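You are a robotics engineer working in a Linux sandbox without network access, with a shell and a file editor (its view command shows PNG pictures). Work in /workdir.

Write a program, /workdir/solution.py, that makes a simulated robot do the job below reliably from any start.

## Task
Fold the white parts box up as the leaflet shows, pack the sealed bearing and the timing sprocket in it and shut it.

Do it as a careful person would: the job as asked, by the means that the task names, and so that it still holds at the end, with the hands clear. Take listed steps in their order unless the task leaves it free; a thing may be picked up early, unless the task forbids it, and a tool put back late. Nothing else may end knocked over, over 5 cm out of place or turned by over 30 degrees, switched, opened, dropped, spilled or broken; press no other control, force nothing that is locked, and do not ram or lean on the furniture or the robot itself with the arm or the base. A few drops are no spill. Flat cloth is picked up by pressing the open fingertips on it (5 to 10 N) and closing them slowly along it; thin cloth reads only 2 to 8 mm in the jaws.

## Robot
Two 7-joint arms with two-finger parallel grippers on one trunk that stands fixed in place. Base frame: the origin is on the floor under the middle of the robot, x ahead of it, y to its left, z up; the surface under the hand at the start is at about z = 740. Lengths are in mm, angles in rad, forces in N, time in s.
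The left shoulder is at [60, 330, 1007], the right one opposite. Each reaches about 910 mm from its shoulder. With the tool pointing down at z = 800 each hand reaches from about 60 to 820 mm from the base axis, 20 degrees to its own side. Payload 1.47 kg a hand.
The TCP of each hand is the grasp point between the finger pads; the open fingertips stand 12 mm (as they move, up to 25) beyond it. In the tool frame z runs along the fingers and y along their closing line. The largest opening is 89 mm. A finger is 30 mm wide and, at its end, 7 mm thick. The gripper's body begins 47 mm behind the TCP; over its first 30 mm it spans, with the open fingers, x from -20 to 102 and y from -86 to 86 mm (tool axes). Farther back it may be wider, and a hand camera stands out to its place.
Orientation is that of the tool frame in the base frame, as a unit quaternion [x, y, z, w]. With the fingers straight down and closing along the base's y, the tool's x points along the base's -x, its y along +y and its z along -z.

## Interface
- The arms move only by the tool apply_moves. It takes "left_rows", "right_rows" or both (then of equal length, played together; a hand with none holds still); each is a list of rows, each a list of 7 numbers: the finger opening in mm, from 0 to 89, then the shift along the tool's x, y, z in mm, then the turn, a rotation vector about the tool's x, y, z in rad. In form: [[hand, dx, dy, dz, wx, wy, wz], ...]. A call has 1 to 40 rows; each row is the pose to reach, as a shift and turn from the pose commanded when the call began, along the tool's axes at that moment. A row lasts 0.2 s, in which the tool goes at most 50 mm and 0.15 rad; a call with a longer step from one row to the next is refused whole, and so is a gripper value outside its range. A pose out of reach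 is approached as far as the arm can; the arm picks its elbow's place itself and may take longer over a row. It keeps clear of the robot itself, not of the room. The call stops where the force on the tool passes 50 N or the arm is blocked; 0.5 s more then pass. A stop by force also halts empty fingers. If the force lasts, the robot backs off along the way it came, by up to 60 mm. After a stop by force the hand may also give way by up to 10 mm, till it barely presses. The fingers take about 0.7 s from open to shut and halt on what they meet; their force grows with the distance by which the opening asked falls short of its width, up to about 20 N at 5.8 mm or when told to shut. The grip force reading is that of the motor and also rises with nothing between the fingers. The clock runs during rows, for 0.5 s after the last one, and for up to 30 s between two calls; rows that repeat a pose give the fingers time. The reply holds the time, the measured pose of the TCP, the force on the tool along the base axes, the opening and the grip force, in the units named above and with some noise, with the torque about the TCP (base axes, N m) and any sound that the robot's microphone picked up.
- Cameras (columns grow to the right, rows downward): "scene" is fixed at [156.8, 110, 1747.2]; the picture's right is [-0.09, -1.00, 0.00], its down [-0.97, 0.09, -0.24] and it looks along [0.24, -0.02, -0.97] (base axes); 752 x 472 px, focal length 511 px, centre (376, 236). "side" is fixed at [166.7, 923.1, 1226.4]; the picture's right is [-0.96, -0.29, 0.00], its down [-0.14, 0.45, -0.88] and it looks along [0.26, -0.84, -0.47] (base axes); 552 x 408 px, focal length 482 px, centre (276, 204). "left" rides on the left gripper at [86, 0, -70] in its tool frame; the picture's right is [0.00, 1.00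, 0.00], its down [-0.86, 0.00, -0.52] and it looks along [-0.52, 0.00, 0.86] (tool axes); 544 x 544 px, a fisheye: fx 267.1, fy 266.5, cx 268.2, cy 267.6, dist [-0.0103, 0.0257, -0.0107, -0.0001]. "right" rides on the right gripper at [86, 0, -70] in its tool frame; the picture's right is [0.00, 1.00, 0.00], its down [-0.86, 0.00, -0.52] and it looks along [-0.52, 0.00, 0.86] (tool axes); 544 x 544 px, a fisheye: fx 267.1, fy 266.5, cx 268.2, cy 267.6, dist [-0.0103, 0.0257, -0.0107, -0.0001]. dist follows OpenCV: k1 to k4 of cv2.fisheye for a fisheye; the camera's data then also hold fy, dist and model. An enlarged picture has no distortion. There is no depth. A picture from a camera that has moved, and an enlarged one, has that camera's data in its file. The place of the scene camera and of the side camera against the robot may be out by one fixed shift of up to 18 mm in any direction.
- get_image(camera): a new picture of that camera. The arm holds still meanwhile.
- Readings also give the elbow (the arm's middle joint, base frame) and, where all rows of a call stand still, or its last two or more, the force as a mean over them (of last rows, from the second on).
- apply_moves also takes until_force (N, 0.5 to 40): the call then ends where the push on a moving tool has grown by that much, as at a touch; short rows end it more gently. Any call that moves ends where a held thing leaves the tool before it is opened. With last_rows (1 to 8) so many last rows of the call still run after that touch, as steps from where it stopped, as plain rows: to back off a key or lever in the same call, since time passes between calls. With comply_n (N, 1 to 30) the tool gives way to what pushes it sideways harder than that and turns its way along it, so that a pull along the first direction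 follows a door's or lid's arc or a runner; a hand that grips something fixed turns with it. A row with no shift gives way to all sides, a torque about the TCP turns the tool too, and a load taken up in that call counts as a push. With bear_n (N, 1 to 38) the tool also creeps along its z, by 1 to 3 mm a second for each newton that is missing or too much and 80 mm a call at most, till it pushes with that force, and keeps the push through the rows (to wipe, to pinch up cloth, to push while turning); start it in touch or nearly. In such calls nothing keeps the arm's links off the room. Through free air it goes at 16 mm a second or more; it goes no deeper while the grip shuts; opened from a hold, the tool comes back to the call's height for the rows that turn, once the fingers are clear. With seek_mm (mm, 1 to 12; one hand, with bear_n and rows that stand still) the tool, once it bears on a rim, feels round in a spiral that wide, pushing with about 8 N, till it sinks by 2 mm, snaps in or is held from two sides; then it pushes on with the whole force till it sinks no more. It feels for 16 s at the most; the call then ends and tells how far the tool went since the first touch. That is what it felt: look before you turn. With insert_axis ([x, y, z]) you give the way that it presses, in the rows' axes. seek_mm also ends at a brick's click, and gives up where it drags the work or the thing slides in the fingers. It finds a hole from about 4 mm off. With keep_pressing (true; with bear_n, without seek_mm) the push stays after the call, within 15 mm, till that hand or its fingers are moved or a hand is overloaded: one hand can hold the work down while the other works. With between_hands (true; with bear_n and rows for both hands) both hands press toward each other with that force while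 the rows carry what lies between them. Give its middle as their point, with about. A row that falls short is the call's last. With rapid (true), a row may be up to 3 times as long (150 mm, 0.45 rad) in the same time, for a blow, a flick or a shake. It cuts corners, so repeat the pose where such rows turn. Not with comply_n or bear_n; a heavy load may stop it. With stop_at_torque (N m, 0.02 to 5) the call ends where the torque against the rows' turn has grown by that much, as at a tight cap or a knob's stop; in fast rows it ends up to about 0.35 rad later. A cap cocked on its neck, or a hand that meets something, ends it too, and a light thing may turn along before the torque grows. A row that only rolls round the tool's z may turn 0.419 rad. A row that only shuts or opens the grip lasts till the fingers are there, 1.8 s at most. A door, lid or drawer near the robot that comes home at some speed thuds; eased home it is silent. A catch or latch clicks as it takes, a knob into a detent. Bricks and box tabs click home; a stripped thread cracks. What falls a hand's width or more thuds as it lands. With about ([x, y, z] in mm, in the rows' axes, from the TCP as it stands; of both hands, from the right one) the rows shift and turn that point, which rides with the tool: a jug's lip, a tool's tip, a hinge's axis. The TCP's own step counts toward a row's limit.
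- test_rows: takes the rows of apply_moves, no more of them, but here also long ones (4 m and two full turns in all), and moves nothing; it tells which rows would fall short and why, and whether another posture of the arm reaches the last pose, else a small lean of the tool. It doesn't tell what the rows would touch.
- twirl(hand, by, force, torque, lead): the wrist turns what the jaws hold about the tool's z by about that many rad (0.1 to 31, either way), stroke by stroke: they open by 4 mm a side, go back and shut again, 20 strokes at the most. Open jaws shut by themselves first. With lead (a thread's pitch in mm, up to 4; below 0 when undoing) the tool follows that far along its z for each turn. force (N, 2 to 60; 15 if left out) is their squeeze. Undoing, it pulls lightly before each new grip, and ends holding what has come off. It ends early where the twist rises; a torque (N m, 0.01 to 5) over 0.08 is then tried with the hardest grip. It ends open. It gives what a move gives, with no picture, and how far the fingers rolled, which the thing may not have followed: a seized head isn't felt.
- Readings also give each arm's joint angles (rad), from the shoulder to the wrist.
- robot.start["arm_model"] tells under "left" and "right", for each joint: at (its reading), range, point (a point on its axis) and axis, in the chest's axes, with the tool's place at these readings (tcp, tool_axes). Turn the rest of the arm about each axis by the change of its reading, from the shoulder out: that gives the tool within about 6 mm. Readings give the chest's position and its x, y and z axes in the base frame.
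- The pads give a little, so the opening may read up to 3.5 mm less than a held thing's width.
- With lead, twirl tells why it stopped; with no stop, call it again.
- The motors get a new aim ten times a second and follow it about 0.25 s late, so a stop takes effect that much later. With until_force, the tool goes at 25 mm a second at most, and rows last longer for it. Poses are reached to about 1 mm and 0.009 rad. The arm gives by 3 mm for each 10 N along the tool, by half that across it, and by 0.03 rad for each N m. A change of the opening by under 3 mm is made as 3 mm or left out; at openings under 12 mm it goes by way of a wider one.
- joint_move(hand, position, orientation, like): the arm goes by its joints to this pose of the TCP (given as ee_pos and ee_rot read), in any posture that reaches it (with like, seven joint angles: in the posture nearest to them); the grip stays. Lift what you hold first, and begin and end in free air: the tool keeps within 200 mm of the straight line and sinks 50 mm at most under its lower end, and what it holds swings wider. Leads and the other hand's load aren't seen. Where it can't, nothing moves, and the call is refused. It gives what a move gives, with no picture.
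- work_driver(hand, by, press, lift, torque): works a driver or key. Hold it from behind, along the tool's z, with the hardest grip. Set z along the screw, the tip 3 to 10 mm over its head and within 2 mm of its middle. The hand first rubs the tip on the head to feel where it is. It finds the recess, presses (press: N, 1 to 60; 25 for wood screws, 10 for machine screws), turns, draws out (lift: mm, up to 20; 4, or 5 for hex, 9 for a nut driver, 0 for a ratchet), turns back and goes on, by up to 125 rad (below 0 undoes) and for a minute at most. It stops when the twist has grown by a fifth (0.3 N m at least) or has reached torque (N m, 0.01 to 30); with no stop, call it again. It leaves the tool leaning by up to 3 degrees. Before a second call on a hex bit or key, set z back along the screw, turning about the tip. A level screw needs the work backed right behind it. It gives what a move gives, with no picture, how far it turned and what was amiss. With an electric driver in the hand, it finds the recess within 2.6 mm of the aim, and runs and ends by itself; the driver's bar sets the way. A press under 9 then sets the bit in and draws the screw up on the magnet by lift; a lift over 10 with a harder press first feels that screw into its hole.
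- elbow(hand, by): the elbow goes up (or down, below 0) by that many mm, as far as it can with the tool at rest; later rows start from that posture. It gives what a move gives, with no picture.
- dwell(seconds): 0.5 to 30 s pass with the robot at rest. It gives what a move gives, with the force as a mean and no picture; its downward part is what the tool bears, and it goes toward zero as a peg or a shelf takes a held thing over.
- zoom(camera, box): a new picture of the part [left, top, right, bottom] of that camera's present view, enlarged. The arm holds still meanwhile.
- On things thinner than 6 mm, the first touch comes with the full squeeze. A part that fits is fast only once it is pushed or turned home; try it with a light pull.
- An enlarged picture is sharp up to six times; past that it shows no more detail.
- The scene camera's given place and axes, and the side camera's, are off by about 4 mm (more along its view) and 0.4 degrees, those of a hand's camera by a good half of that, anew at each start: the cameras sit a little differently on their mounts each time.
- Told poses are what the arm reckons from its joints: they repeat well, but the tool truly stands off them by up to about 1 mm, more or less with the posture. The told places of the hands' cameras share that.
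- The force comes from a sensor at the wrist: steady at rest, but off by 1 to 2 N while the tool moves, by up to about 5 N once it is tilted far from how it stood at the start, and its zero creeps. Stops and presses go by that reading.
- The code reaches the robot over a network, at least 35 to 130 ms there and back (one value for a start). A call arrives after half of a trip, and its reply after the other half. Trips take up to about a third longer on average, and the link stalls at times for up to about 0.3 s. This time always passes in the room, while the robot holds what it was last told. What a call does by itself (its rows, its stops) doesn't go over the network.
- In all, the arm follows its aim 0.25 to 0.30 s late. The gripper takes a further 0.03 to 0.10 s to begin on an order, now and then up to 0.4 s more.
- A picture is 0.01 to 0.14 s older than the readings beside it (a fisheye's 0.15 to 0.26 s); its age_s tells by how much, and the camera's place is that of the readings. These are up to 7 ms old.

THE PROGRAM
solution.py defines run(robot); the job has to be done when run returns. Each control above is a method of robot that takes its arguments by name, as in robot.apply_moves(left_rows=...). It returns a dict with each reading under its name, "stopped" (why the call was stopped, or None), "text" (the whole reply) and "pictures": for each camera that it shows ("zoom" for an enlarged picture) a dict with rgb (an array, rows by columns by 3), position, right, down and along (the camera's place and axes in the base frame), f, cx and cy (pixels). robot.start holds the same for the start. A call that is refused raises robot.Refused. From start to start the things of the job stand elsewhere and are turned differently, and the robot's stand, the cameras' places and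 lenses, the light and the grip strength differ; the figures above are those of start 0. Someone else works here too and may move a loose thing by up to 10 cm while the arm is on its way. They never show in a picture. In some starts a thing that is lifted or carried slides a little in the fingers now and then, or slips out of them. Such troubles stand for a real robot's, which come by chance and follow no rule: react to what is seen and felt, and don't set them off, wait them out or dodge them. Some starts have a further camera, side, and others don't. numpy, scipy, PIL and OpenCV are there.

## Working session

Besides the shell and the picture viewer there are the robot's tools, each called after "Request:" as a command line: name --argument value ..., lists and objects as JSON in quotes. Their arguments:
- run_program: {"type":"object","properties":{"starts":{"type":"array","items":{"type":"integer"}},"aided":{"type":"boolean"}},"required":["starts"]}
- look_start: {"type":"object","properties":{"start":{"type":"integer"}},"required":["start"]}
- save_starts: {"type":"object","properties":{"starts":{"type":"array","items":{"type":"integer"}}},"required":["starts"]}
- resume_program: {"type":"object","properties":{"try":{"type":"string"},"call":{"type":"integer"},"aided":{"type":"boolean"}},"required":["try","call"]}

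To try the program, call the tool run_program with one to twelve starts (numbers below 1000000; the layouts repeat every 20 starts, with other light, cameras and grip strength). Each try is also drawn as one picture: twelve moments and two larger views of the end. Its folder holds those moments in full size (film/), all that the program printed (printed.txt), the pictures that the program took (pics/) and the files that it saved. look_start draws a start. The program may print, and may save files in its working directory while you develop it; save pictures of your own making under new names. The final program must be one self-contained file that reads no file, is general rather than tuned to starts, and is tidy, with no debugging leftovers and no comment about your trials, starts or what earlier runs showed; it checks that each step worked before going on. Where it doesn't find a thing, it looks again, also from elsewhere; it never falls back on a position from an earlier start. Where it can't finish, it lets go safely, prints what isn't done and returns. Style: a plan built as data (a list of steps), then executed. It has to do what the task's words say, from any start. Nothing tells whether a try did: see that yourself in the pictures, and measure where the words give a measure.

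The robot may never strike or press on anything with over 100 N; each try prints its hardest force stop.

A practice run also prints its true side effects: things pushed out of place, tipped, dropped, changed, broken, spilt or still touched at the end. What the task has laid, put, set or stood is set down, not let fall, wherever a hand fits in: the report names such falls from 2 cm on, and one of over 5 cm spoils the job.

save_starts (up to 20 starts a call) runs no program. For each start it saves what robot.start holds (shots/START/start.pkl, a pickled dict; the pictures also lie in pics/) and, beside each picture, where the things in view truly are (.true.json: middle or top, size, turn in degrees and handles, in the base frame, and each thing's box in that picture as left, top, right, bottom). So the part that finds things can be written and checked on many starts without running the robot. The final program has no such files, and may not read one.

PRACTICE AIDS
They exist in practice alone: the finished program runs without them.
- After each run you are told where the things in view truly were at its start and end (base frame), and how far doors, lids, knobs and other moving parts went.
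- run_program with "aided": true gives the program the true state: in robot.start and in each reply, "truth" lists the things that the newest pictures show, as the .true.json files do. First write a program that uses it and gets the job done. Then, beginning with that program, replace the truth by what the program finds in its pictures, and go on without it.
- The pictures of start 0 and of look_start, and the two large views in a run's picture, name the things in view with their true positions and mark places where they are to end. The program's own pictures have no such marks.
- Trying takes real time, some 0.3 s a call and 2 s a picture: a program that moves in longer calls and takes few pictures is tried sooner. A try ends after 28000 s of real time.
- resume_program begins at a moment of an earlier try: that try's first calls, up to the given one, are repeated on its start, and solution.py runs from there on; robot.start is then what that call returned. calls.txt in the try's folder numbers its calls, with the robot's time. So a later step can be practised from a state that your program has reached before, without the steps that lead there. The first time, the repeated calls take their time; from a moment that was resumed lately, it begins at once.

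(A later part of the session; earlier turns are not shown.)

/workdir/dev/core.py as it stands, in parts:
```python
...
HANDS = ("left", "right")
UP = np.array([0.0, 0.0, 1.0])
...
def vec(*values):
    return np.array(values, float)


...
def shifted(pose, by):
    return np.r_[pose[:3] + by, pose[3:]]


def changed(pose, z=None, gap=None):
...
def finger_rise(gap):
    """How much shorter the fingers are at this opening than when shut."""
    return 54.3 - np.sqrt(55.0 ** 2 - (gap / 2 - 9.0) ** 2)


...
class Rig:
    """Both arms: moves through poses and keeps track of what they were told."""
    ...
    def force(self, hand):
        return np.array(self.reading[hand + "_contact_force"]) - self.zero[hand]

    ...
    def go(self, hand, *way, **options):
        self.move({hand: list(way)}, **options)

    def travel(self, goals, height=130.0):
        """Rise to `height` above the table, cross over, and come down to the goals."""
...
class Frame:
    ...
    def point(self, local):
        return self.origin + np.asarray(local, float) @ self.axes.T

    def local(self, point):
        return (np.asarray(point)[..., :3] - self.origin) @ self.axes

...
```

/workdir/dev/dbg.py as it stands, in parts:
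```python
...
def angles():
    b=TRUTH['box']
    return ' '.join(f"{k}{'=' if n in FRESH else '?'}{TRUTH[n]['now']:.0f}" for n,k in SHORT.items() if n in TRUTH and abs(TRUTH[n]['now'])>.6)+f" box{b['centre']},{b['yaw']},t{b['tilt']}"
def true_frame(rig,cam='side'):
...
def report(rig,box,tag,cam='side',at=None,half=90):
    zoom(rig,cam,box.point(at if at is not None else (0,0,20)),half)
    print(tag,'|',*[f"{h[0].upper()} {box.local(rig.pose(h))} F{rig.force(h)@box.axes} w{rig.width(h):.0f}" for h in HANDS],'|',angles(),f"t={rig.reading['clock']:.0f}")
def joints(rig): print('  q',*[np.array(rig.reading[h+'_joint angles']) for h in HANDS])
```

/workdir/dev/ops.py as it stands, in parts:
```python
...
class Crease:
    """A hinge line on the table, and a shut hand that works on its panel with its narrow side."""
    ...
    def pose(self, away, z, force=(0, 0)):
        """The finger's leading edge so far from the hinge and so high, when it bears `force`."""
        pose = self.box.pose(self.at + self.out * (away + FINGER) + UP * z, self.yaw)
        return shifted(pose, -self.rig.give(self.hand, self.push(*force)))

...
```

View /workdir/v/m.png

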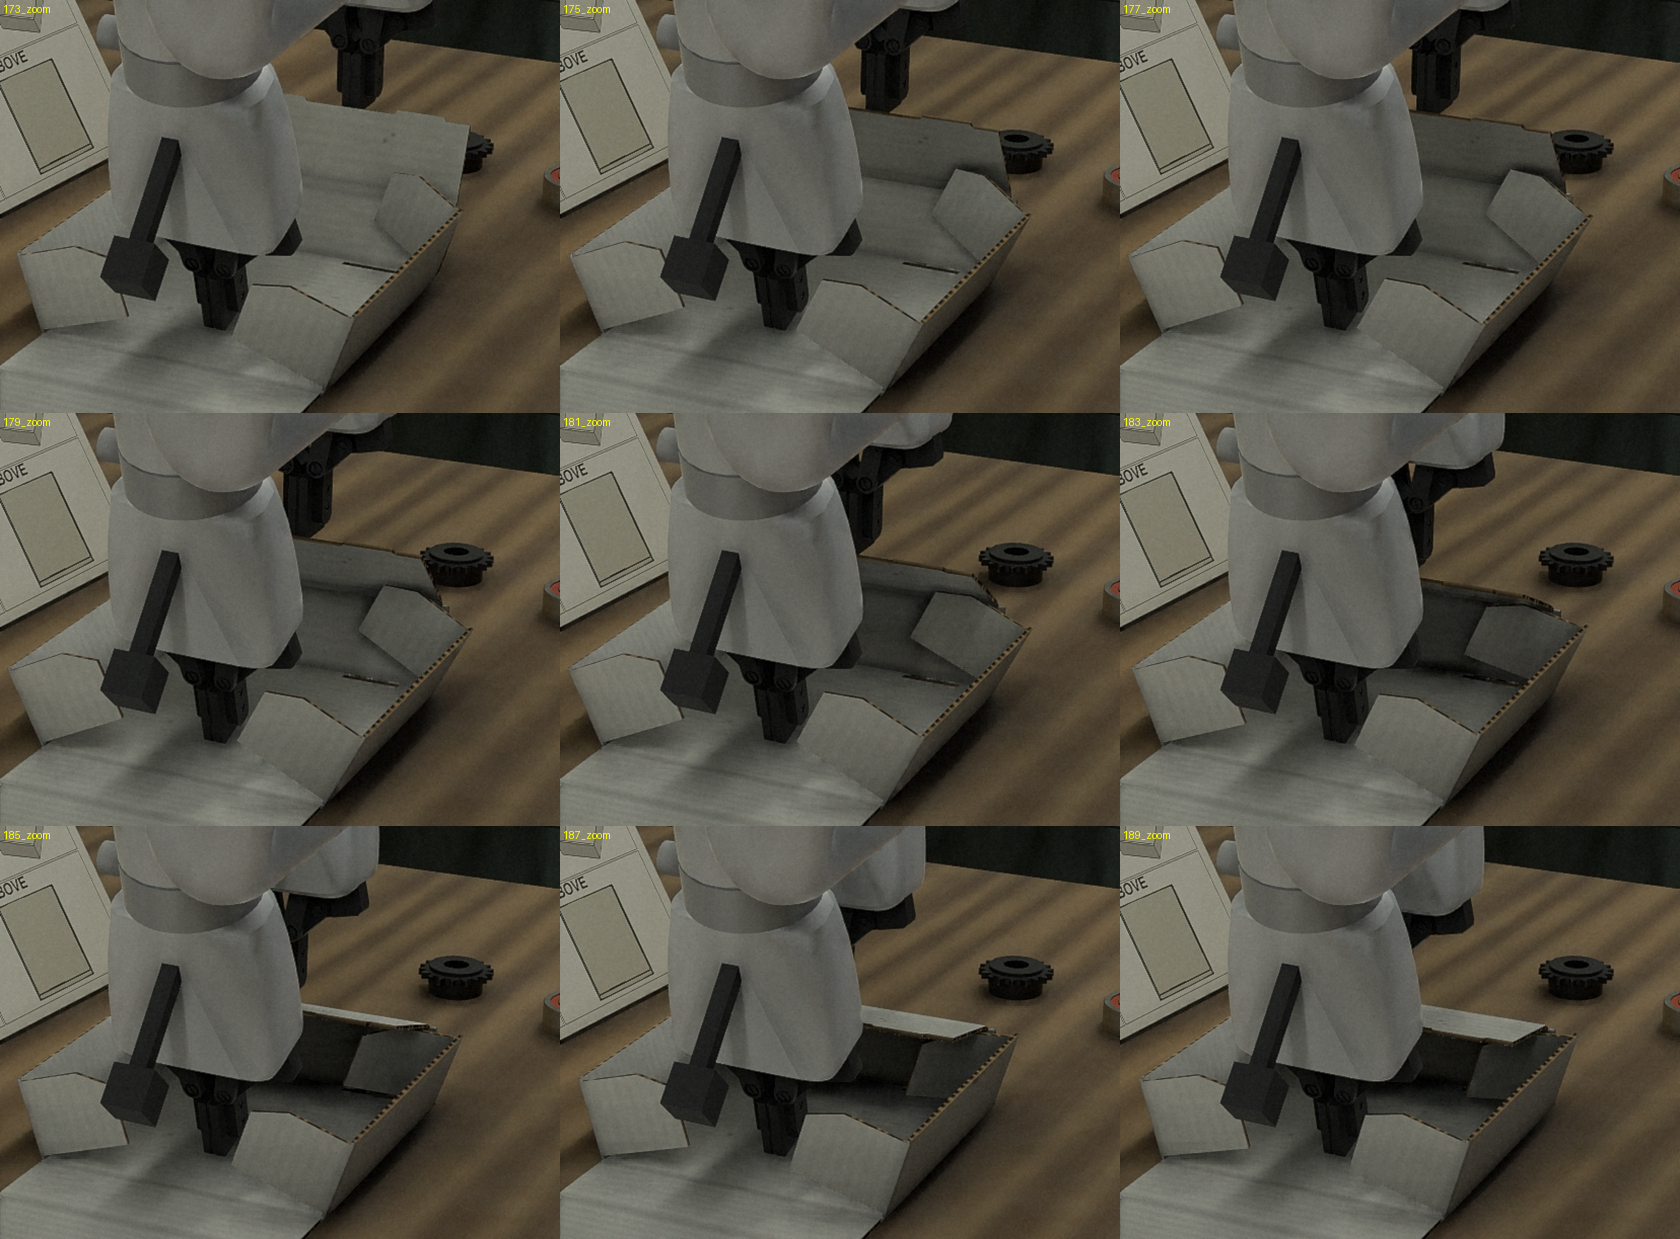

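```bash
cd /workdir; for r in 022 023 025; do echo $r; grep '|' runs/${r}_start7/printed.txt | cut -c1-260 | sed 's/Eb-[=?][0-9]* Eb+[=?][0-9]*//'; done; sed -n 145,165p runs/023_start7/calls.txt
```

```text
022
prised | L [-0.9 16.2  9.2] F[ 1.4 -1.6 23.8] w0 R [  -0.6 -183.9   73.1] F[-0.4 -0.1  0. ] w0 | S-=71 S+=72 Ef-=89 Ef+=90  F=10 box[451.0, 7.0, 741.0],1.0,t0 t=260
rest | L [-0.9 16.3  9.2] F[ 1.2 -1.5 23.9] w0 R [  -0.4 -217.9    4. ] F[-0.2  0.3  0.1] w0 | S-=71 S+=72 Ef-=89 Ef+=90  F=10 box[451.0, 8.0, 741.0],1.0,t0 t=263
(95, 15) | L [-1.1 18.   9.2] F[-0.3  1.  25. ] w0 R [  -0.1 -208.1   15.5] F[ -0.7 -11.9   2.3] w0 | S-=71 S+=72 Ef-=89 Ef+=90  F=14 box[451.0, 9.0, 741.0],1.0,t0 t=265
(80, 35) | L [-1.6 20.5  9.3] F[-0.6  4.  26. ] w0 R [   0.8 -188.1   36.7] F[-0.4 -5.1  2.4] w0 | S-=71 S+=72 Ef-=89 Ef+=90  F=18 T=16 I=16 box[450.0, 12.0, 741.0],1.0,t0 t=267
(60, 60) | L [-1.6 20.5  9.3] F[-0.5  3.9 26.1] w0 R [  -0.3 -166.2   60.6] F[-0.3 -1.6 -0.1] w0 | S-=71 S+=72 Ef-=89 Ef+=90  F=38 T=15 I=14 box[450.0, 12.0, 741.0],1.0,t0 t=269
(40, 75) | L [-1.6 20.5  9.3] F[-0.6  3.9 26. ] w0 R [   0.2 -146.3   76. ] F[ 0.3 -1.7  0.3] w0 | S-=71 S+=72 Ef-=89 Ef+=90  F=52 T=14 I=14 box[450.0, 12.0, 741.0],1.0,t0 t=271
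(20, 85) | L [-1.6 20.5  9.3] F[-0.5  3.8 26. ] w0 R [  -0.1 -126.6   85.4] F[-1.  -1.7 -0.6] w0 | S-=71 S+=72 Ef-=89 Ef+=90  F=65 T=13 I=12 box[450.0, 12.0, 741.0],1.0,t0 t=272
(0, 88) | L [-1.6 20.5  9.3] F[-0.6  3.9 26.2] w0 R [  -0.  -106.4   89. ] F[ 0.1 -1.8  1. ] w0 | S-=71 S+=72 Ef-=89 Ef+=90  F=79 T=12 I=11 box[450.0, 12.0, 741.0],1.0,t0 t=274
(-15, 88) | L [-1.6 20.5  9.3] F[-0.6  3.8 26.1] w0 R [ -0.2 -91.5  88.5] F[-0.5 -1.5  0. ] w0 | S-=71 S+=72 Ef-=91 Ef+=91  F=89 T=12 I=11 box[450.0, 12.0, 741.0],1.0,t0 t=275
(-30, 85) | L [-1.6 20.5  9.3] F[-0.6  3.8 26.1] w0 R [  0.2 -77.1  85.9] F[ 0.2 -2.7  0.1] w0 | S-=70 S+=71 Ef-=111 Ef+=112  F=96 T=15 I=12 box[450.0, 12.0, 741.0],1.0,t0 t=277
(-42, 72) | L [-1.6 20.5  9.3] F[-0.5  3.7 26. ] w0 R [  0.1 -62.7  75.4] F[-1.2 -1.2  4.2] w0 | S-=68 S+=69 Ef-=125 Ef+=127  F=100 T=29 I=18 box[451.0, 12.0, 741.0],1.0,t0 t=278
(-46, 55) | L [-1.5 20.5  9.3] F[-0.1  3.7 25.8] w0 R [  0.6 -56.2  63.6] F[-4.2 -1.  12.7] w0 | S-=70 S+=69 Ef-=135 Ef+=136  F=102 T=44 I=20 box[451.0, 12.0, 741.0],1.0,t0 t=280
(-42, 40) | L [-1.5 20.5  9.3] F[ 0.5  3.2 24.8] w0 R [  1.1 -55.4  60.6] F[-12.2  -0.6  33.6] w0 | S-=72 S+=71 Ef-=138 Ef+=140  F=102 T=43 I=26 box[451.0, 12.0, 741.0],1.0,t0 t=282
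023
prised | L [-0.8 15.9  7. ] F[ 2.2 -0.4 22.5] w0 R [  -0.9 -182.2   72. ] F[ 0.5 -3.9  0.9] w0 | S-=71 S+=72 Ef-=89 Ef+=90  F=33 T=12 I=11 box[451.0, 7.0, 741.0],1.0,t0 t=266
up | L [-0.8 15.9  7. ] F[ 2.3 -0.3 22.6] w0 R [  -0.7 -121.7   88.3] F[ 0.3 -1.7 -1. ] w0 | S-=71 S+=72 Ef-=89 Ef+=90  F=74 T=10 I=6 box[451.0, 7.0, 741.0],1.0,t0 t=268
above | L [ 0.7 88.1 58. ] F[0. 0. 0.] w89 R [   1.5 -197.7   55.7] F[ 0.4 -0.2 -0.6] w0 | S-=71 S+=72 Ef-=89 Ef+=90  F=35 T=5 I=2 box[450.0, 8.0, 742.0],1.0,t0 t=277
on ears | L [ 1.8 86.8 39.4] F[-0.2  0.6  4.1] w90 R [   1.5 -197.7   55.7] F[ 0.4 -0.1 -0.6] w0 | S-=79 S+=78 Ef-=89 Ef+=90  F=35 T=5 I=2 box[450.0, 8.0, 741.0],1.0,t0 t=279
pressed | L [-3.7 88.4 32.8] F[0.3 0.3 4.4] w90 R [   1.5 -197.7   55.7] F[ 0.5 -0.1 -0.6] w0 | S-=82 S+=86 Ef-=89 Ef+=90  F=35 T=5 I=2 box[450.0, 8.0, 741.0],1.0,t0 t=282
(60, 62) | L [-3.6 88.3 32.7] F[0.6 0.3 4.3] w90 R [  -0.1 -166.3   62.1] F[ 0.4 -0.6 -0.6] w0 | S-=82 S+=86 Ef-=89 Ef+=90  F=52 T=6 I=3 box[450.0, 8.0, 741.0],1.0,t0 t=284
(20, 88) | L [-3.6 88.5 32.6] F[0.6 0.4 4.2] w90 R [   0.  -126.3   88.2] F[-0.4 -0.9 -0.9] w0 | S-=83 S+=87 Ef-=89 Ef+=90  F=71 T=8 I=4 B=3 box[450.0, 8.0, 746.0],1.0,t3 t=286
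(-5, 93) | L [-3.7 88.5 32.6] F[0.5 0.5 4.2] w90 R [  -0.4 -101.6   93.5] F[ 0.9 -1.1 -0.2] w0 | S-=83 S+=87 Ef-=89 Ef+=90  F=86 T=9 I=5 B=4 box[450.0, 8.0, 748.0],1.0,t4 t=288
(-20, 90) | L [-3.9 88.4 32.3] F[0.2 0.3 3.8] w90 R [ -0.4 -86.7  90.3] F[-0.  -1.4 -0.5] w0 | S-=84 S+=87 Ef-=90 Ef+=90  F=90 T=8 I=4 B=3 box[449.0, 19.0, 746.0],1.0,t3 t=290
(-33, 80) | L [-3.6 88.6 31.7] F[-0.  -0.5  3.4] w90 R [  0.4 -73.7  80.2] F[ 0.4 -1.2  0. ] w0 | S-=86 S+=88 Ef-=90 Ef+=90  F=90 T=8 I=4 box[448.0, 38.0, 741.0],1.0,t0 t=291
(-42, 66) | L [-3.7 88.8 31.7] F[-0.  -0.4  3.5] w90 R [ -0.4 -65.2  66.1] F[ 0.1 -1.3  0. ] w0 | S-=86 S+=88 Ef-=90 Ef+=90  F=90 T=7 I=3 box[448.0, 50.0, 741.0],1.0,t0 t=293
(-44, 52) | L [-4.5 89.6 29.9] F[-0.2 -0.3  0.1] w89 R [  0.2 -62.9  52.2] F[ 0.6 -0.4 -0.7] w0 | S-=71 S+=72 Ef-=90 Ef+=90  F=58 T=5 I=2 box[446.0, 103.0, 742.0],2.0,t0 t=294
(-42, 42) | L [-4.5 89.6 30. ] F[-0.2 -0.5  0. ] w89 R [  0.1 -64.5  41.9] F[ 0.7 -0.4 -0.6] w0 | S-=71 S+=72 Ef-=90 Ef+=90  F=56 T=5 I=2 box[446.0, 105.0, 741.0],2.0,t0 t=296
025
rolled | L [ 0.4 14.6  7.1] F[ 2.5 -0.5 22.4] w0 R [  0.5 -62.7  68.8] F[-0.3  0.3  4.8] w0 | S-=68 S+=69 Ef-=128 Ef+=130  F=100 T=44 I=14 box[451.0, 8.0, 741.0],1.0,t0 t=272
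free | L [ 0.5 15.2 84.9] F[ 0.   1.9 -1.2] w0 R [  1.1 -63.6  68.8] F[-0.5 -2.4  5.9] w0 | S-=69 S+=69 Ef-=128 Ef+=128  F=100 T=45 I=12 box[451.0, 8.0, 741.0],1.0,t0 t=274
34 | L [ 2.1 86.7 39. ] F[-1.2  0.   8.1] w91 R [  0.6 -65.5  67.2] F[ 1.4 -2.1  2.3] w0 | S-=77 S+=76 Ef-=137 Ef+=133  F=98 T=51 I=12 box[451.0, 8.0, 741.0],1.0,t0 t=280
28 | L [ 2.4 86.2 33.2] F[-1.1  0.   8.9] w91 R [  0.3 -65.9  66.8] F[ 1.  -2.5  2.1] w0 | S-=80 S+=81 Ef-=137 Ef+=138  F=96 T=55 I=12 box[451.0, 8.0, 741.0],1.0,t0 t=281
23 | L [ 2.8 86.5 27.5] F[-0.5 -1.   7.7] w91 R [  0.  -65.5  66.3] F[ 0.7 -2.4  2. ] w0 | S-=85 S+=86 Ef-=104 Ef+=108  F=91 T=62 I=12 box[451.0, 8.0, 741.0],1.0,t0 t=283
(-43, 55) | L [ 2.6 86.9 26.9] F[ 0.1 -0.9  6.6] w91 R [  0.1 -63.3  57. ] F[ 0.6 -1.9  3. ] w0 | S-=86 S+=86 Ef-=102 Ef+=106  F=91 T=69 I=19 box[451.0, 8.0, 741.0],1.0,t0 t=284
(-43, 45) | L [ 2.6 87.3 26.5] F[ 0.8 -0.6  5.6] w91 R [  0.4 -62.8  55.3] F[-6.7 -6.9 20.1] w0 | S-=86 S+=86 Ef-=102 Ef+=106  F=91 T=71 I=19 box[451.0, 8.0, 741.0],1.0,t0 t=286
145 253.5 s apply_moves
146 254.3 s apply_moves
147 256.1 s apply_moves
148 257.3 s apply_moves
149 258.5 s apply_moves
150 265.5 s apply_moves
151 265.5 s zoom
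152 268.3 s apply_moves
153 268.4 s zoom
154 270.6 s apply_moves
155 271.7 s apply_moves
156 272.7 s apply_moves
157 272.8 s get_image
158 274.8 s apply_moves
159 276.7 s apply_moves
160 276.8 s zoom
161 278.6 s apply_moves
162 278.6 s zoom
163 279.8 s apply_moves
164 281.0 s apply_moves
165 282.2 s apply_moves
```

```bash
cd /workdir/dev; cat >> ops.py <<'EOF'


def along(degrees):
    """Direction of a front panel that has been folded this far, in the box's axes."""
    return vec(0, -np.cos(np.radians(degrees)), np.sin(np.radians(degrees)))


def hook_point(wall, top, inner, reach):
    """A point on the outer face of the inner wall, for these three fold angles."""
    return (vec(0, -91.5, 1.5) + 51.1 * along(wall) + 6.9 * along(wall + top)
            + reach * along(wall + top + inner) - 1.5 * along(wall + top + inner + 90))


def jaws(box, inner_tip, lean, gap, yaw=-180):
    """Open jaws that lean toward the front, with the inner fingertip at this point."""
    across, down = along(180 - lean), along(270 - lean)
    return box.pose(inner_tip - across * gap / 2 + down * finger_rise(gap), yaw, (0, -lean), gap)
EOF
cat > x7.py <<'EOF'
def run(robot):
    rig=Rig(robot)
    box=true_frame(rig)
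    c=Crease(rig,box,'right',-270,(0,-91.5),(0,-1))
    rep=lambda t:report(rig,box,t,at=(0,-90,40),half=70)
    rig.go('right',c.pose(-43,57),c.pose(-72,56),speed=30,rest=2); rep('fwd')
    for h in (105,120,135):
        p=hook_point(90,h*.6,h*.4,40)
        rig.go('right',box.pose(p+[0,15,-3],-270),speed=30,rest=2); rep(h)
        if rig.force('right')[2]>25: break
    rig.go('right',c.pose(-72,50),c.pose(-60,70),c.pose(-30,100),c.pose(0,110),speed=50,rest=2); rep('released')
EOF
./mk -r 25 172 core.py dbg.py ops.py x7.py
```

```text
/workdir/runs/025_start7 call 172 285.6 state 285.5
```

Request:
resume_program --try "025_start7" --call 172 --aided true

```text
start 7: the program ran to its end; ended at 297 s after 11 calls; force stops 0; side effects: parts carton right back ear is still touched; parts carton left back ear is still touched; picture: runs/028_start7/film.png
truly, at the start (base frame, mm): white parts box middle [490.0, 57.0, 741.0], turned 1.0 degrees; sealed bearing middle [323.0, -253.0, 749.0], turned -153.0 degrees; white parts box inside top [489.0, 59.0, 743.0], turned 1.0 degrees; timing sprocket middle [423.0, -283.0, 750.0], turned 103.0 degrees; white parts box back wall middle [487.0, 174.0, 741.0], turned to -0.0 degrees (shut 90.0, open 0.0); white parts box left side middle [377.0, 54.0, 741.0], turned to 0.0 degrees (shut 90.0, open 0.0); white parts box left back ear middle [375.0, 171.0, 741.0], turned to 0.0 degrees (shut 90.0, open 0.0); white parts box right side middle [602.0, 60.0, 741.0], turned to 0.0 degrees (shut 90.0, open 0.0); white parts box right back ear middle [598.0, 176.0, 741.0], turned to 0.0 degrees (shut 90.0, open 0.0); white parts box front wall middle [493.0, -60.0, 741.0], turned to -0.0 degrees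 (shut 90.0, open 0.0); white parts box lid middle [484.0, 286.0, 741.0], turned to 0.0 degrees (shut 90.0, open 0.0); white parts box left front ear middle [381.0, -64.0, 741.0], turned to -0.0 degrees (shut 90.0, open 0.0); white parts box left lid wing middle [382.0, 287.0, 741.0], turned to 0.0 degrees (shut 90.0, open 0.0); white parts box wall top middle [493.0, -89.0, 741.0], turned to -0.0 degrees (shut 90.0, open 0.0); white parts box right front ear middle [605.0, -58.0, 741.0], turned to -0.0 degrees (shut 90.0, open 0.0); white parts box right lid wing middle [585.0, 292.0, 741.0], turned to 0.0 degrees (shut 90.0, open 0.0)
truly, at the end (base frame, mm): white parts box middle [451.0, 8.0, 741.0], turned 1.0 degrees; sealed bearing middle [323.0, -253.0, 749.0], turned -153.0 degrees; white parts box inside top [451.0, 10.0, 743.0], turned 1.0 degrees; timing sprocket middle [423.0, -283.0, 750.0], turned 103.0 degrees; white parts box back wall middle [450.0, 125.0, 742.0], turned to 0.0 degrees (shut 90.0, open 0.0); white parts box right back ear middle [509.0, 97.0, 768.0], turned to 89.1 degrees (shut 90.0, open 0.0); white parts box inner wall middle [453.0, -95.0, 812.0], turned to 26.2 degrees (shut 90.0, open 0.0); white parts box left back ear middle [391.0, 95.0, 768.0], turned to 89.9 degrees (shut 90.0, open 0.0); white parts box wall top middle [453.0, -111.0, 788.0], turned to 42.6 degrees (shut 90.0, open 0.0); white parts box front wall middle [453.0, -98.0, 763.0], turned to 57.5 degrees (shut 90.0, open 0.0); white parts box left front ear middle [394.0, -82.0, 768.0], turned to 89.1 degrees (shut 90.0, open 0.0); white parts box right front ear middle [511.0, -80.0, 768.0], turned to 89.3 degrees (shut 90.0, open 0.0); white parts box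 right side middle [539.0, 9.0, 767.0], turned to 87.4 degrees (shut 90.0, open 0.0); white parts box left side middle [364.0, 7.0, 767.0], turned to 87.4 degrees (shut 90.0, open 0.0); white parts box lid middle [448.0, 237.0, 742.0], turned to -0.0 degrees (shut 90.0, open 0.0); white parts box right lid wing middle [550.0, 242.0, 742.0], turned to 0.1 degrees (shut 90.0, open 0.0)
truly, parts that move: white parts box back wall turns from 90 (shut) to 0 (open) degrees: -0 at the start, -0 to -0 on the way, 0 at the end; white parts box left side turns from 90 (shut) to 0 (open) degrees: 0 at the start, 0 to 88 on the way, 87.4 at the end; white parts box left back ear turns from 90 (shut) to 0 (open) degrees: 0 at the start, 0 to 90.1 on the way, 89.9 at the end; white parts box right side turns from 90 (shut) to 0 (open) degrees: 0 at the start, 0 to 88 on the way, 87.4 at the end; white parts box right back ear turns from 90 (shut) to 0 (open) degrees: 0 at the start, 0 to 89.4 on the way, 89.1 at the end; white parts box front wall turns from 90 (shut) to 0 (open) degrees: -0 at the start, -0 to 91.1 on the way, 57.5 at the end; white parts box lid turns from 90 (shut) to 0 (open) degrees: 0 at the start, 0 to 0 on the way, -0 at the end; white parts box left front ear turns from 90 (shut) to 0 (open) degrees: -0 at the start, -0 to 102.4 on the way, 89.1 at the end
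fwd | L [ 2.7 87.5 26.3] F[-0.  -0.2  5.8] w91 R [  0.  -34.8  57.1] F[-0.3 -0.7  1.4] w0 | S-=86 S+=87 Ef-=98 Ef+=98 Eb-=90 Eb+=89 F=91 T=73 I=15 box[451.0, 8.0, 741.0],1.0,t0 t=288
105 | L [ 2.8 87.6 26.1] F[ 0.5 -0.3  5. ] w91 R [  1.4 -31.5  46.5] F[ 1.1 -1.1  4. ] w0 | S-=87 S+=87 Ef-=97 Ef+=98 Eb-=90 Eb+=89 F=91 T=70 I=33 box[451.0, 8.0, 741.0],1.0,t0 t=290
120 | L [ 2.  87.6 25.6] F[ 0.1 -0.2  4.5] w91 R [  0.6 -33.3  34.7] F[1.7 0.6 2.2] w0 | S-=88 S+=88 Ef-=94 Ef+=94 Eb-=90 Eb+=89 F=91 T=75 I=44 box[451.0, 8.0, 741.0],1.0,t0 t=291
135 | L [ 1.9 87.8 25.3] F[ 0.2 -0.1  4. ] w91 R [  0.8 -38.5  26. ] F[1.4 1.2 2.6] w0 | S-=88 S+=88 Ef-=93 Ef+=93 Eb-=90 Eb+=89 F=90 T=77 I=56 box[451.0, 8.0, 741.0],1.0,t0 t=293
released | L [ 2.  87.7 26. ] F[-0.6  0.4  5.4] w91 R [   0.1 -106.3  110.2] F[ 0.3 -0.  -0.4] w0 | S-=87 S+=87 Ef-=89 Ef+=89 Eb-=90 Eb+=89 F=58 T=43 I=26 box[451.0, 8.0, 741.0],1.0,t0 t=297
```

```bash
cd /workdir/dev; tail -1 ../runs/028_start7/calls.txt; cat > x8.py <<'EOF'
def roll_pose(box,F,h,r=36):
    p=hook_point(F,h*.58,h*.42,r)
    lean=min(40,(180-h)/2)
    gap=min(62,(p[1]+93.5)/np.cos(np.radians(lean))) if h>95 else 62
    return jaws(box,p,lean,gap)
def run(robot):
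    rig=Rig(robot)
    box=true_frame(rig)
    rep=lambda t:report(rig,box,t,at=(0,-90,40),half=70)
    p=roll_pose(box,60,60)
    rig.travel({'right':shifted(p,UP*10)},height=110); rep('over'); joints(rig)
    for F,h in ((75,75),(87,92),(90,115),(90,135),(90,150),(90,165)):
        rig.go('right',roll_pose(box,F,h),speed=30,rest=2); rep((F,h))
    p=roll_pose(box,90,180)
    rig.go('right',p,speed=30,rest=3); rep(180)
    rig.go('right',changed(p,gap=0),rest=4); rep('shut')
    rig.go('right',changed(p,gap=40),rest=4); rep('open')
EOF
./mk -r 28 183 core.py dbg.py ops.py x8.py
```

```text
183 296.7 s zoom
/workdir/runs/028_start7 call 183 296.7 state 296.6
```

Request:
resume_program --try "028_start7" --call 183 --aided true

```text
start 7: the program crashed; ended at 313 s after 15 calls; force stops 0; side effects: parts carton front is still touched; parts carton inner is still touched; parts carton right back ear is still touched; parts carton left back ear is still touched; picture: runs/029_start7/film.png
truly, at the start (base frame, mm): white parts box middle [490.0, 57.0, 741.0], turned 1.0 degrees; sealed bearing middle [323.0, -253.0, 749.0], turned -153.0 degrees; white parts box inside top [489.0, 59.0, 743.0], turned 1.0 degrees; timing sprocket middle [423.0, -283.0, 750.0], turned 103.0 degrees; white parts box back wall middle [487.0, 174.0, 741.0], turned to -0.0 degrees (shut 90.0, open 0.0); white parts box left side middle [377.0, 54.0, 741.0], turned to 0.0 degrees (shut 90.0, open 0.0); white parts box left back ear middle [375.0, 171.0, 741.0], turned to 0.0 degrees (shut 90.0, open 0.0); white parts box right side middle [602.0, 60.0, 741.0], turned to 0.0 degrees (shut 90.0, open 0.0); white parts box right back ear middle [598.0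, 176.0, 741.0], turned to 0.0 degrees (shut 90.0, open 0.0); white parts box front wall middle [493.0, -60.0, 741.0], turned to -0.0 degrees (shut 90.0, open 0.0); white parts box lid middle [484.0, 286.0, 741.0], turned to 0.0 degrees (shut 90.0, open 0.0); white parts box left front ear middle [381.0, -64.0, 741.0], turned to -0.0 degrees (shut 90.0, open 0.0); white parts box left lid wing middle [382.0, 287.0, 741.0], turned to 0.0 degrees (shut 90.0, open 0.0); white parts box wall top middle [493.0, -89.0, 741.0], turned to -0.0 degrees (shut 90.0, open 0.0); white parts box right front ear middle [605.0, -58.0, 741.0], turned to -0.0 degrees (shut 90.0, open 0.0); white parts box right lid wing middle [585.0, 292.0, 741.0], turned to 0.0 degrees (shut 90.0, open 0.0)
truly, at the end (base frame, mm): white parts box middle [451.0, 9.0, 741.0], turned 1.0 degrees; sealed bearing middle [323.0, -253.0, 749.0], turned -153.0 degrees; white parts box inside top [451.0, 11.0, 743.0], turned 1.0 degrees; timing sprocket middle [423.0, -283.0, 750.0], turned 103.0 degrees; white parts box wall top middle [452.0, -80.0, 793.0], turned to 87.0 degrees (shut 90.0, open 0.0); white parts box inner wall middle [452.0, -69.0, 769.0], turned to 76.6 degrees (shut 90.0, open 0.0); white parts box front wall middle [452.0, -83.0, 767.0], turned to 88.7 degrees (shut 90.0, open 0.0); white parts box back wall middle [450.0, 126.0, 741.0], turned to 0.0 degrees (shut 90.0, open 0.0); white parts box right front ear middle [509.0, -79.0, 768.0], turned to 89.6 degrees (shut 90.0, open 0.0); white parts box left front ear middle [394.0, -80.0, 768.0], turned to 89.5 degrees (shut 90.0, open 0.0); white parts box right back ear middle [509.0, 98.0, 768.0], turned to 89.3 degrees (shut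 90.0, open 0.0); white parts box left back ear middle [392.0, 96.0, 768.0], turned to 91.4 degrees (shut 90.0, open 0.0); white parts box right side middle [538.0, 10.0, 767.0], turned to 88.9 degrees (shut 90.0, open 0.0); white parts box left side middle [364.0, 8.0, 767.0], turned to 88.9 degrees (shut 90.0, open 0.0); white parts box lid middle [449.0, 238.0, 741.0], turned to -0.0 degrees (shut 90.0, open 0.0); white parts box right lid wing middle [551.0, 243.0, 742.0], turned to 0.1 degrees (shut 90.0, open 0.0)
truly, parts that move: white parts box back wall turns from 90 (shut) to 0 (open) degrees: -0 at the start, -0 to -0 on the way, 0 at the end; white parts box left side turns from 90 (shut) to 0 (open) degrees: 0 at the start, 0 to 88.9 on the way, 88.9 at the end; white parts box left back ear turns from 90 (shut) to 0 (open) degrees: 0 at the start, 0 to 91.9 on the way, 91.4 at the end; white parts box right side turns from 90 (shut) to 0 (open) degrees: 0 at the start, 0 to 88.9 on the way, 88.9 at the end; white parts box right back ear turns from 90 (shut) to 0 (open) degrees: 0 at the start, 0 to 90.3 on the way, 89.3 at the end; white parts box front wall turns from 90 (shut) to 0 (open) degrees: -0 at the start, -0 to 91.1 on the way, 88.7 at the end; white parts box lid turns from 90 (shut) to 0 (open) degrees: 0 at the start, 0 to 0 on the way, -0 at the end; white parts box left front ear turns from 90 (shut) to 0 (open) degrees: -0 at the start, -0 to 102.4 on the way, 89.5 at the end
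w91 R [  -0.3 -121.    72.3] F[0. 0. 0.] w61 | S-=87 S+=87 Ef-=89 Ef+=89 Eb-=90 Eb+=89 F=58 T=43 I=26 box[451.0, 8.0, 741.0],1.0,t0 t=302
  q [ 0.2  0.3  0.3  2.3 -0.1  0.6  2.2] [ 0.6  0.1 -0.4  2.4  1.1  0.8 -0.7]
(75, 75) | L [ 2.5 87.6 26.2] F[-0.8  0.3  5.8] w91 R [ -0.1 -91.9  54.1] F[ 0.6 -0.8  0.5] w61 | S-=87 S+=87 Ef-=89 Ef+=89 Eb-=90 Eb+=89 F=67 T=53 I=31 box[451.0, 8.0, 741.0],1.0,t0 t=305
(87, 92) | L [ 2.5 87.6 26.2] F[-0.8  0.2  5.7] w91 R [  0.3 -73.8  36.7] F[-0.2 -0.7  1.3] w62 | S-=87 S+=87 Ef-=89 Ef+=89 Eb-=90 Eb+=89 F=79 T=61 I=36 box[451.0, 8.0, 741.0],1.0,t0 t=307
(90, 115) | L [ 1.2 87.5 25.2] F[-1.6  0.   4.6] w92 R [  1.  -72.6  28.9] F[-0.  -2.7  4.4] w51 | S-=87 S+=88 Ef-=89 Ef+=97 Eb-=90 Eb+=89 F=85 T=68 I=44 box[451.0, 8.0, 741.0],1.0,t0 t=308
(90, 135) | L [ 2.3 87.5 25.6] F[-0.5  0.2  5. ] w91 R [  0.2 -76.1  23.4] F[-0.3 -1.9  3.2] w36 | S-=88 S+=88 Ef-=89 Ef+=89 Eb-=91 Eb+=90 F=87 T=79 I=55 box[451.0, 9.0, 741.0],1.0,t0 t=310
(90, 150) | L [ 2.2 87.6 25.5] F[-0.6  0.4  4.7] w91 R [  0.3 -78.9  21.1] F[-0.  -1.2  2.4] w27 | S-=89 S+=89 Ef-=90 Ef+=90 Eb-=92 Eb+=90 F=88 T=85 I=65 box[451.0, 10.0, 741.0],1.0,t0 t=311
  MSG stopped in row 3 (right hand): the held thing left the tool; the commanded pose is now the measured one
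  FAIL left [452.8  95.1 766.9 270.6  -0.5   0.2  89. ] [-0.3  0.3  3.1] [ 0.2  0.3  0.3  2.3 -0.1  0.6  2.2]
  FAIL right [ 452.2  -75.3  757.8 -179.4    0.    -7.7   19.8] [0.3 0.2 0.2] [ 1.   0.3 -0.5  2.3  0.5  0.5  0.1]
Traceback (most recent call last):
  File "solution.py", line 410, in run
    rig.go('right',roll_pose(box,F,h),speed=30,rest=2); rep((F,h))
    ~~~~~~^^^^^^^^^^^^^^^^^^^^^^^^^^^^^^^^^^^^^^^^^^^^
  File "solution.py", line 180, in go
    self.move({hand: list(way)}, **options)
    ~~~~~~~~~^^^^^^^^^^^^^^^^^^^^^^^^^^^^^^
  File "solution.py", line 166, in move
    self.check(reply, parts)
    ~~~~~~~~~~^^^^^^^^^^^^^^
  File "solution.py", line 254, in check
    try: _check(s,r,hands)
         ~~~~~~^^^^^^^^^^^
  File "solution.py", line 177, in check
    raise Failed(f"a move was cut short ({reply['stopped'] or 'out of reach'})")
<run_path>.Failed: a move was cut short (stopped in row 3 (right hand): the held thing left the tool; the commanded pose is now the measured one)
```

```bash
cd /workdir/dev; tail -1 ../runs/029_start7/calls.txt; cat > x9.py <<'EOF'
def roll_pose(box,F,h,r=36):
    p=hook_point(F,h*.58,h*.42,r)
    lean=min(40,(180-h)/2)
    gap=min(62,(p[1]+93.5)/np.cos(np.radians(lean))) if h>95 else 62
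    return jaws(box,p,lean,gap)
def run(robot):
    rig=Rig(robot); print(repr(robot.start['stopped']))
    for h in HANDS: rig.aim[h]=rig.pose(h)
    rig.aim['right'][6]=19.8
    box=true_frame(rig)
    rep=lambda t:report(rig,box,t,at=(-30,-90,30),half=50)
    p=roll_pose(box,90,180); print(box.local(p),p[6])
    for g in (15,10,0,40):
        try: rig.go('right',changed(p,gap=g),speed=30,rest=4)
        except Failed as e: print(e)
        rep(g); print(rig.reading['right_gripper_force'], {k:v for k,v in rig.reading.items() if 'sound' in k or 'hear' in k})
    rig.go('right',changed(rig.aim['right'],z=860)); rep('up')
    rig.go('left',changed(rig.aim['left'],z=860)); rep('up')
EOF
./mk -r 29 198 core.py dbg.py ops.py x9.py
```

```text
198 312.7 s apply_moves
/workdir/runs/029_start7 call 198 312.7 state 312.7
```

Request:
resume_program --try "029_start7" --call 198 --aided true

```text
start 7: the program ran to its end; ended at 323 s after 13 calls; force stops 0; side effects: none; picture: runs/030_start7/film.png
truly, at the start (base frame, mm): white parts box middle [490.0, 57.0, 741.0], turned 1.0 degrees; sealed bearing middle [323.0, -253.0, 749.0], turned -153.0 degrees; white parts box inside top [489.0, 59.0, 743.0], turned 1.0 degrees; timing sprocket middle [423.0, -283.0, 750.0], turned 103.0 degrees; white parts box back wall middle [487.0, 174.0, 741.0], turned to -0.0 degrees (shut 90.0, open 0.0); white parts box left side middle [377.0, 54.0, 741.0], turned to 0.0 degrees (shut 90.0, open 0.0); white parts box left back ear middle [375.0, 171.0, 741.0], turned to 0.0 degrees (shut 90.0, open 0.0); white parts box right side middle [602.0, 60.0, 741.0], turned to 0.0 degrees (shut 90.0, open 0.0); white parts box right back ear middle [598.0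, 176.0, 741.0], turned to 0.0 degrees (shut 90.0, open 0.0); white parts box front wall middle [493.0, -60.0, 741.0], turned to -0.0 degrees (shut 90.0, open 0.0); white parts box lid middle [484.0, 286.0, 741.0], turned to 0.0 degrees (shut 90.0, open 0.0); white parts box left front ear middle [381.0, -64.0, 741.0], turned to -0.0 degrees (shut 90.0, open 0.0); white parts box left lid wing middle [382.0, 287.0, 741.0], turned to 0.0 degrees (shut 90.0, open 0.0); white parts box wall top middle [493.0, -89.0, 741.0], turned to -0.0 degrees (shut 90.0, open 0.0); white parts box right front ear middle [605.0, -58.0, 741.0], turned to -0.0 degrees (shut 90.0, open 0.0); white parts box right lid wing middle [585.0, 292.0, 741.0], turned to 0.0 degrees (shut 90.0, open 0.0)
truly, at the end (base frame, mm): white parts box middle [451.0, 7.0, 742.0], turned 1.0 degrees; sealed bearing middle [323.0, -253.0, 749.0], turned -153.0 degrees; white parts box inside top [451.0, 9.0, 743.0], turned 1.0 degrees; timing sprocket middle [423.0, -283.0, 750.0], turned 103.0 degrees; white parts box inner wall middle [453.0, -87.0, 802.0], turned to 47.8 degrees (shut 90.0, open 0.0); white parts box wall top middle [453.0, -110.0, 788.0], turned to 49.5 degrees (shut 90.0, open 0.0); white parts box front wall middle [453.0, -98.0, 763.0], turned to 57.7 degrees (shut 90.0, open 0.0); white parts box right back ear middle [518.0, 98.0, 775.0], turned to 86.8 degrees (shut 90.0, open 0.0); white parts box left front ear middle [386.0, -82.0, 775.0], turned to 88.7 degrees (shut 90.0, open 0.0); white parts box left back ear middle [383.0, 95.0, 775.0], turned to 88.5 degrees (shut 90.0, open 0.0); white parts box right front ear middle [519.0, -81.0, 775.0], turned to 88.7 degrees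 (shut 90.0, open 0.0); white parts box back wall middle [450.0, 125.0, 742.0], turned to 0.0 degrees (shut 90.0, open 0.0); white parts box right side middle [546.0, 9.0, 766.0], turned to 71.8 degrees (shut 90.0, open 0.0); white parts box left side middle [357.0, 6.0, 766.0], turned to 71.2 degrees (shut 90.0, open 0.0); white parts box lid middle [448.0, 237.0, 742.0], turned to -0.0 degrees (shut 90.0, open 0.0); white parts box right lid wing middle [550.0, 241.0, 742.0], turned to 0.1 degrees (shut 90.0, open 0.0)
truly, parts that move: white parts box back wall turns from 90 (shut) to 0 (open) degrees: -0 at the start, -0 to -0 on the way, 0 at the end; white parts box left side turns from 90 (shut) to 0 (open) degrees: 0 at the start, 0 to 88.9 on the way, 71.2 at the end; white parts box left back ear turns from 90 (shut) to 0 (open) degrees: 0 at the start, 0 to 91.9 on the way, 88.5 at the end; white parts box right side turns from 90 (shut) to 0 (open) degrees: 0 at the start, 0 to 88.9 on the way, 71.8 at the end; white parts box right back ear turns from 90 (shut) to 0 (open) degrees: 0 at the start, 0 to 90.3 on the way, 86.8 at the end; white parts box front wall turns from 90 (shut) to 0 (open) degrees: -0 at the start, -0 to 88.8 on the way, 57.7 at the end; white parts box lid turns from 90 (shut) to 0 (open) degrees: 0 at the start, 0 to 0 on the way, -0 at the end; white parts box left front ear turns from 90 (shut) to 0 (open) degrees: -0 at the start, -0 to 89.6 on the way, 88.7 at the end
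  MSG stopped in row 3 (right hand): the held thing left the tool; the commanded pose is now the measured one
'stopped in row 3 (right hand): the held thing left the tool; the commanded pose is now the measured one'
[ -0.  -88.4  15.4] 10.183223811787556
15 | L [ 3.6 85.6 27.5] F[-0.2  0.   3.8] w91 R [  0.6 -85.6  18.9] F[-1.4  1.7  6.1] w20 | S-=89 S+=89 Ef-=90 Ef+=90 Eb-=91 Eb+=89 F=89 T=87 I=77 box[451.0, 8.0, 741.0],1.0,t0 t=315
13.2 {}
10 | L [ 3.6 85.6 27.7] F[-0.4  0.2  4.2] w91 R [  1.  -86.3  18.9] F[-1.1 -0.1  5.5] w18 | S-=89 S+=89 Ef-=90 Ef+=90 Eb-=91 Eb+=89 F=89 T=83 I=84 box[451.0, 8.0, 741.0],1.0,t0 t=316
24.0 {}
0 | L [ 3.6 85.6 27.8] F[-0.5  0.1  4.3] w91 R [  1.  -86.4  18.9] F[-0.8 -0.3  5.7] w18 | S-=89 S+=89 Ef-=90 Ef+=90 Eb-=91 Eb+=89 F=89 T=82 I=84 box[451.0, 8.0, 741.0],1.0,t0 t=318
23.4 {}
40 | L [ 3.8 85.5 28. ] F[-0.6  0.2  4.7] w91 R [  0.7 -86.4  19.6] F[-0.5  0.6  1.2] w40 | S-=88 S+=88 Ef-=89 Ef+=89 Eb-=91 Eb+=89 F=88 T=77 I=73 box[451.0, 8.0, 741.0],1.0,t0 t=320
1.2 {}
up | L [ 3.8 85.4 28.4] F[-0.7  0.3  5.4] w91 R [  0.  -88.6 120.4] F[ 0.4 -0.9  0.2] w40 | S-=88 S+=88 Ef-=89 Ef+=89 Eb-=90 Eb+=88 F=58 T=50 I=48 box[451.0, 7.0, 741.0],1.0,t0 t=322
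up | L [  2.5  86.  118.8] F[-0.6  0.6  0. ] w89 R [  0.2 -88.2 120.1] F[ 0.3 -0.9  0.1] w40 | S-=71 S+=72 Ef-=89 Ef+=89 Eb-=88 Eb+=87 F=58 T=50 I=48 box[451.0, 7.0, 742.0],1.0,t0 t=323
```

```bash
cd /workdir/dev; cat > x9.py <<'EOF'
def run(robot):
    rig=Rig(robot)
    for h in HANDS: rig.aim[h]=rig.pose(h)
    rig.aim['right'][6]=19.8
    box=true_frame(rig)
    rep=lambda t:report(rig,box,t,at=(-30,-90,30),half=50)
    def P(z,lean,gap,w): return changed(box.pose((0,-93+w/2,z),-180,(0,-lean)),gap=gap)
    for a in ((18,7,30,30),(5,7,30,30),(5,5,0,18),(5,12,0,16),(5,0,0,11),(5,0,40,11)):
        try: rig.go('right',P(*a),speed=30,rest=4)
        except Failed as e: print(e)
        rep(a); print(rig.reading['right_gripper_force'])
    rig.go('right',changed(rig.aim['right'],z=860)); rep('up')
EOF
./mk -r 29 198 core.py dbg.py ops.py x9.py
```

```text
/workdir/runs/029_start7 call 198 312.7 state 312.7
```

Request:
resume_program --try "029_start7" --call 198 --aided true

```text
start 7: the program ran to its end; ended at 325 s after 15 calls; force stops 0; side effects: parts carton right back ear is still touched; parts carton left back ear is still touched; picture: runs/031_start7/film.png
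truly, at the start (base frame, mm): white parts box middle [490.0, 57.0, 741.0], turned 1.0 degrees; sealed bearing middle [323.0, -253.0, 749.0], turned -153.0 degrees; white parts box inside top [489.0, 59.0, 743.0], turned 1.0 degrees; timing sprocket middle [423.0, -283.0, 750.0], turned 103.0 degrees; white parts box back wall middle [487.0, 174.0, 741.0], turned to -0.0 degrees (shut 90.0, open 0.0); white parts box left side middle [377.0, 54.0, 741.0], turned to 0.0 degrees (shut 90.0, open 0.0); white parts box left back ear middle [375.0, 171.0, 741.0], turned to 0.0 degrees (shut 90.0, open 0.0); white parts box right side middle [602.0, 60.0, 741.0], turned to 0.0 degrees (shut 90.0, open 0.0); white parts box right back ear middle [598.0, 176.0, 741.0], turned to 0.0 degrees (shut 90.0, open 0.0); white parts box front wall middle [493.0, -60.0, 741.0], turned to -0.0 degrees (shut 90.0, open 0.0); white parts box lid middle [484.0, 286.0, 741.0], turned to 0.0 degrees (shut 90.0, open 0.0); white parts box left front ear middle [381.0, -64.0, 741.0], turned to -0.0 degrees (shut 90.0, open 0.0); white parts box left lid wing middle [382.0, 287.0, 741.0], turned to 0.0 degrees (shut 90.0, open 0.0); white parts box wall top middle [493.0, -89.0, 741.0], turned to -0.0 degrees (shut 90.0, open 0.0); white parts box right front ear middle [605.0, -58.0, 741.0], turned to -0.0 degrees (shut 90.0, open 0.0); white parts box right lid wing middle [585.0, 292.0, 741.0], turned to 0.0 degrees (shut 90.0, open 0.0)
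truly, at the end (base frame, mm): white parts box middle [450.0, 11.0, 741.0], turned 0.0 degrees; sealed bearing middle [323.0, -253.0, 749.0], turned -153.0 degrees; white parts box inside top [450.0, 13.0, 743.0], turned 0.0 degrees; timing sprocket middle [423.0, -283.0, 750.0], turned 103.0 degrees; white parts box back wall middle [450.0, 128.0, 741.0], turned to 0.0 degrees (shut 90.0, open 0.0); white parts box right back ear middle [508.0, 100.0, 768.0], turned to 89.8 degrees (shut 90.0, open 0.0); white parts box left back ear middle [392.0, 98.0, 767.0], turned to 92.3 degrees (shut 90.0, open 0.0); white parts box wall top middle [451.0, -77.0, 794.0], turned to 72.2 degrees (shut 90.0, open 0.0); white parts box inner wall middle [451.0, -74.0, 769.0], turned to 106.6 degrees (shut 90.0, open 0.0); white parts box front wall middle [451.0, -81.0, 767.0], turned to 89.8 degrees (shut 90.0, open 0.0); white parts box right side middle [538.0, 12.0, 767.0], turned to 88.5 degrees (shut 90.0, open 0.0); white parts box left side middle [364.0, 10.0, 767.0], turned to 89.2 degrees (shut 90.0, open 0.0); white parts box right front ear middle [509.0, -77.0, 768.0], turned to 89.6 degrees (shut 90.0, open 0.0); white parts box lid middle [449.0, 240.0, 741.0], turned to -0.0 degrees (shut 90.0, open 0.0); white parts box right lid wing middle [551.0, 244.0, 742.0], turned to 0.1 degrees (shut 90.0, open 0.0); white parts box left lid wing middle [347.0, 243.0, 742.0], turned to 0.1 degrees (shut 90.0, open 0.0)
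truly, parts that move: white parts box back wall turns from 90 (shut) to 0 (open) degrees: -0 at the start, -0.6 to -0 on the way, 0 at the end; white parts box left side turns from 90 (shut) to 0 (open) degrees: 0 at the start, 0 to 89.2 on the way, 89.2 at the end; white parts box left back ear turns from 90 (shut) to 0 (open) degrees: 0 at the start, 0 to 94.1 on the way, 92.3 at the end; white parts box right side turns from 90 (shut) to 0 (open) degrees: 0 at the start, 0 to 88.9 on the way, 88.5 at the end; white parts box right back ear turns from 90 (shut) to 0 (open) degrees: 0 at the start, 0 to 92.1 on the way, 89.8 at the end; white parts box front wall turns from 90 (shut) to 0 (open) degrees: -0 at the start, -0 to 90 on the way, 89.8 at the end; white parts box lid turns from 90 (shut) to 0 (open) degrees: 0 at the start, 0 to 0 on the way, -0 at the end; white parts box left front ear turns from 90 (shut) to 0 (open) degrees: -0 at the start, -0 to -0 on the way, -0 at the end
  MSG stopped in row 3 (right hand): the held thing left the tool; the commanded pose is now the measured one
(18, 7, 30, 30) | L [ 3.5 85.9 27.6] F[-0.5  0.7  4.4] w91 R [ -0.1 -78.5  18.7] F[ 1.  -3.3  0.6] w31 | S-=88 S+=88 Ef+=90 Eb-=92 Eb+=90 F=88 T=82 I=66 box[451.0, 10.0, 741.0],0.0,t0 t=315
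2.4
(5, 7, 30, 30) | L [ 3.6 85.8 27.6] F[-0.5  0.5  4.2] w91 R [  0.6 -77.3   7. ] F[ 0.4 -3.1  3.7] w31 | S-=89 S+=89 Ef+=90 Eb-=93 Eb+=91 F=89 T=85 I=70 box[451.0, 11.0, 741.0],0.0,t0 t=317
2.8
(5, 5, 0, 18) | L [ 3.8 85.5 28. ] F[-0.5  0.1  4.6] w91 R [  0.3 -84.7   6.5] F[-0.3 -3.1  4.5] w12 | S-=89 S+=89 Ef+=90 Eb-=94 Eb+=92 F=90 T=70 I=107 box[451.0, 13.0, 741.0],0.0,t0 t=318
25.0
(5, 12, 0, 16) | L [ 3.7 84.8 28.9] F[-1.1  0.1  6.6] w91 R [  0.8 -83.1   6.3] F[0.8 3.5 3.5] w16 | S-=89 S+=89 Ef+=90 Eb-=94 Eb+=92 F=90 T=70 I=108 box[451.0, 12.0, 742.0],0.0,t0 t=320
25.0
(5, 0, 0, 11) | L [ 3.6 85.4 28.2] F[-0.4 -0.2  4.4] w91 R [  0.5 -87.7   5.5] F[-0.3 -1.2  2.7] w9 | S-=89 S+=89 Ef+=90 Eb-=92 Eb+=90 F=90 T=72 I=108 box[450.0, 11.0, 741.0],0.0,t0 t=322
24.7
(5, 0, 40, 11) | L [ 3.6 85.4 28.3] F[-0.5  0.   4.7] w91 R [  0.5 -87.7   5.6] F[ 0.1 -0.8  0.2] w40 | S-=89 S+=89 Ef+=90 Eb-=92 Eb+=90 F=90 T=72 I=107 box[450.0, 11.0, 741.0],0.0,t0 t=324
0.0
up | L [ 3.7 85.4 28.3] F[-0.5  0.1  4.9] w91 R [  0.6 -87.6 119.8] F[ 0.7 -0.8 -0.5] w40 | S-=89 S+=88 Ef+=90 Eb-=92 Eb+=90 F=90 T=72 I=107 box[450.0, 11.0, 741.0],0.0,t0 t=325
```

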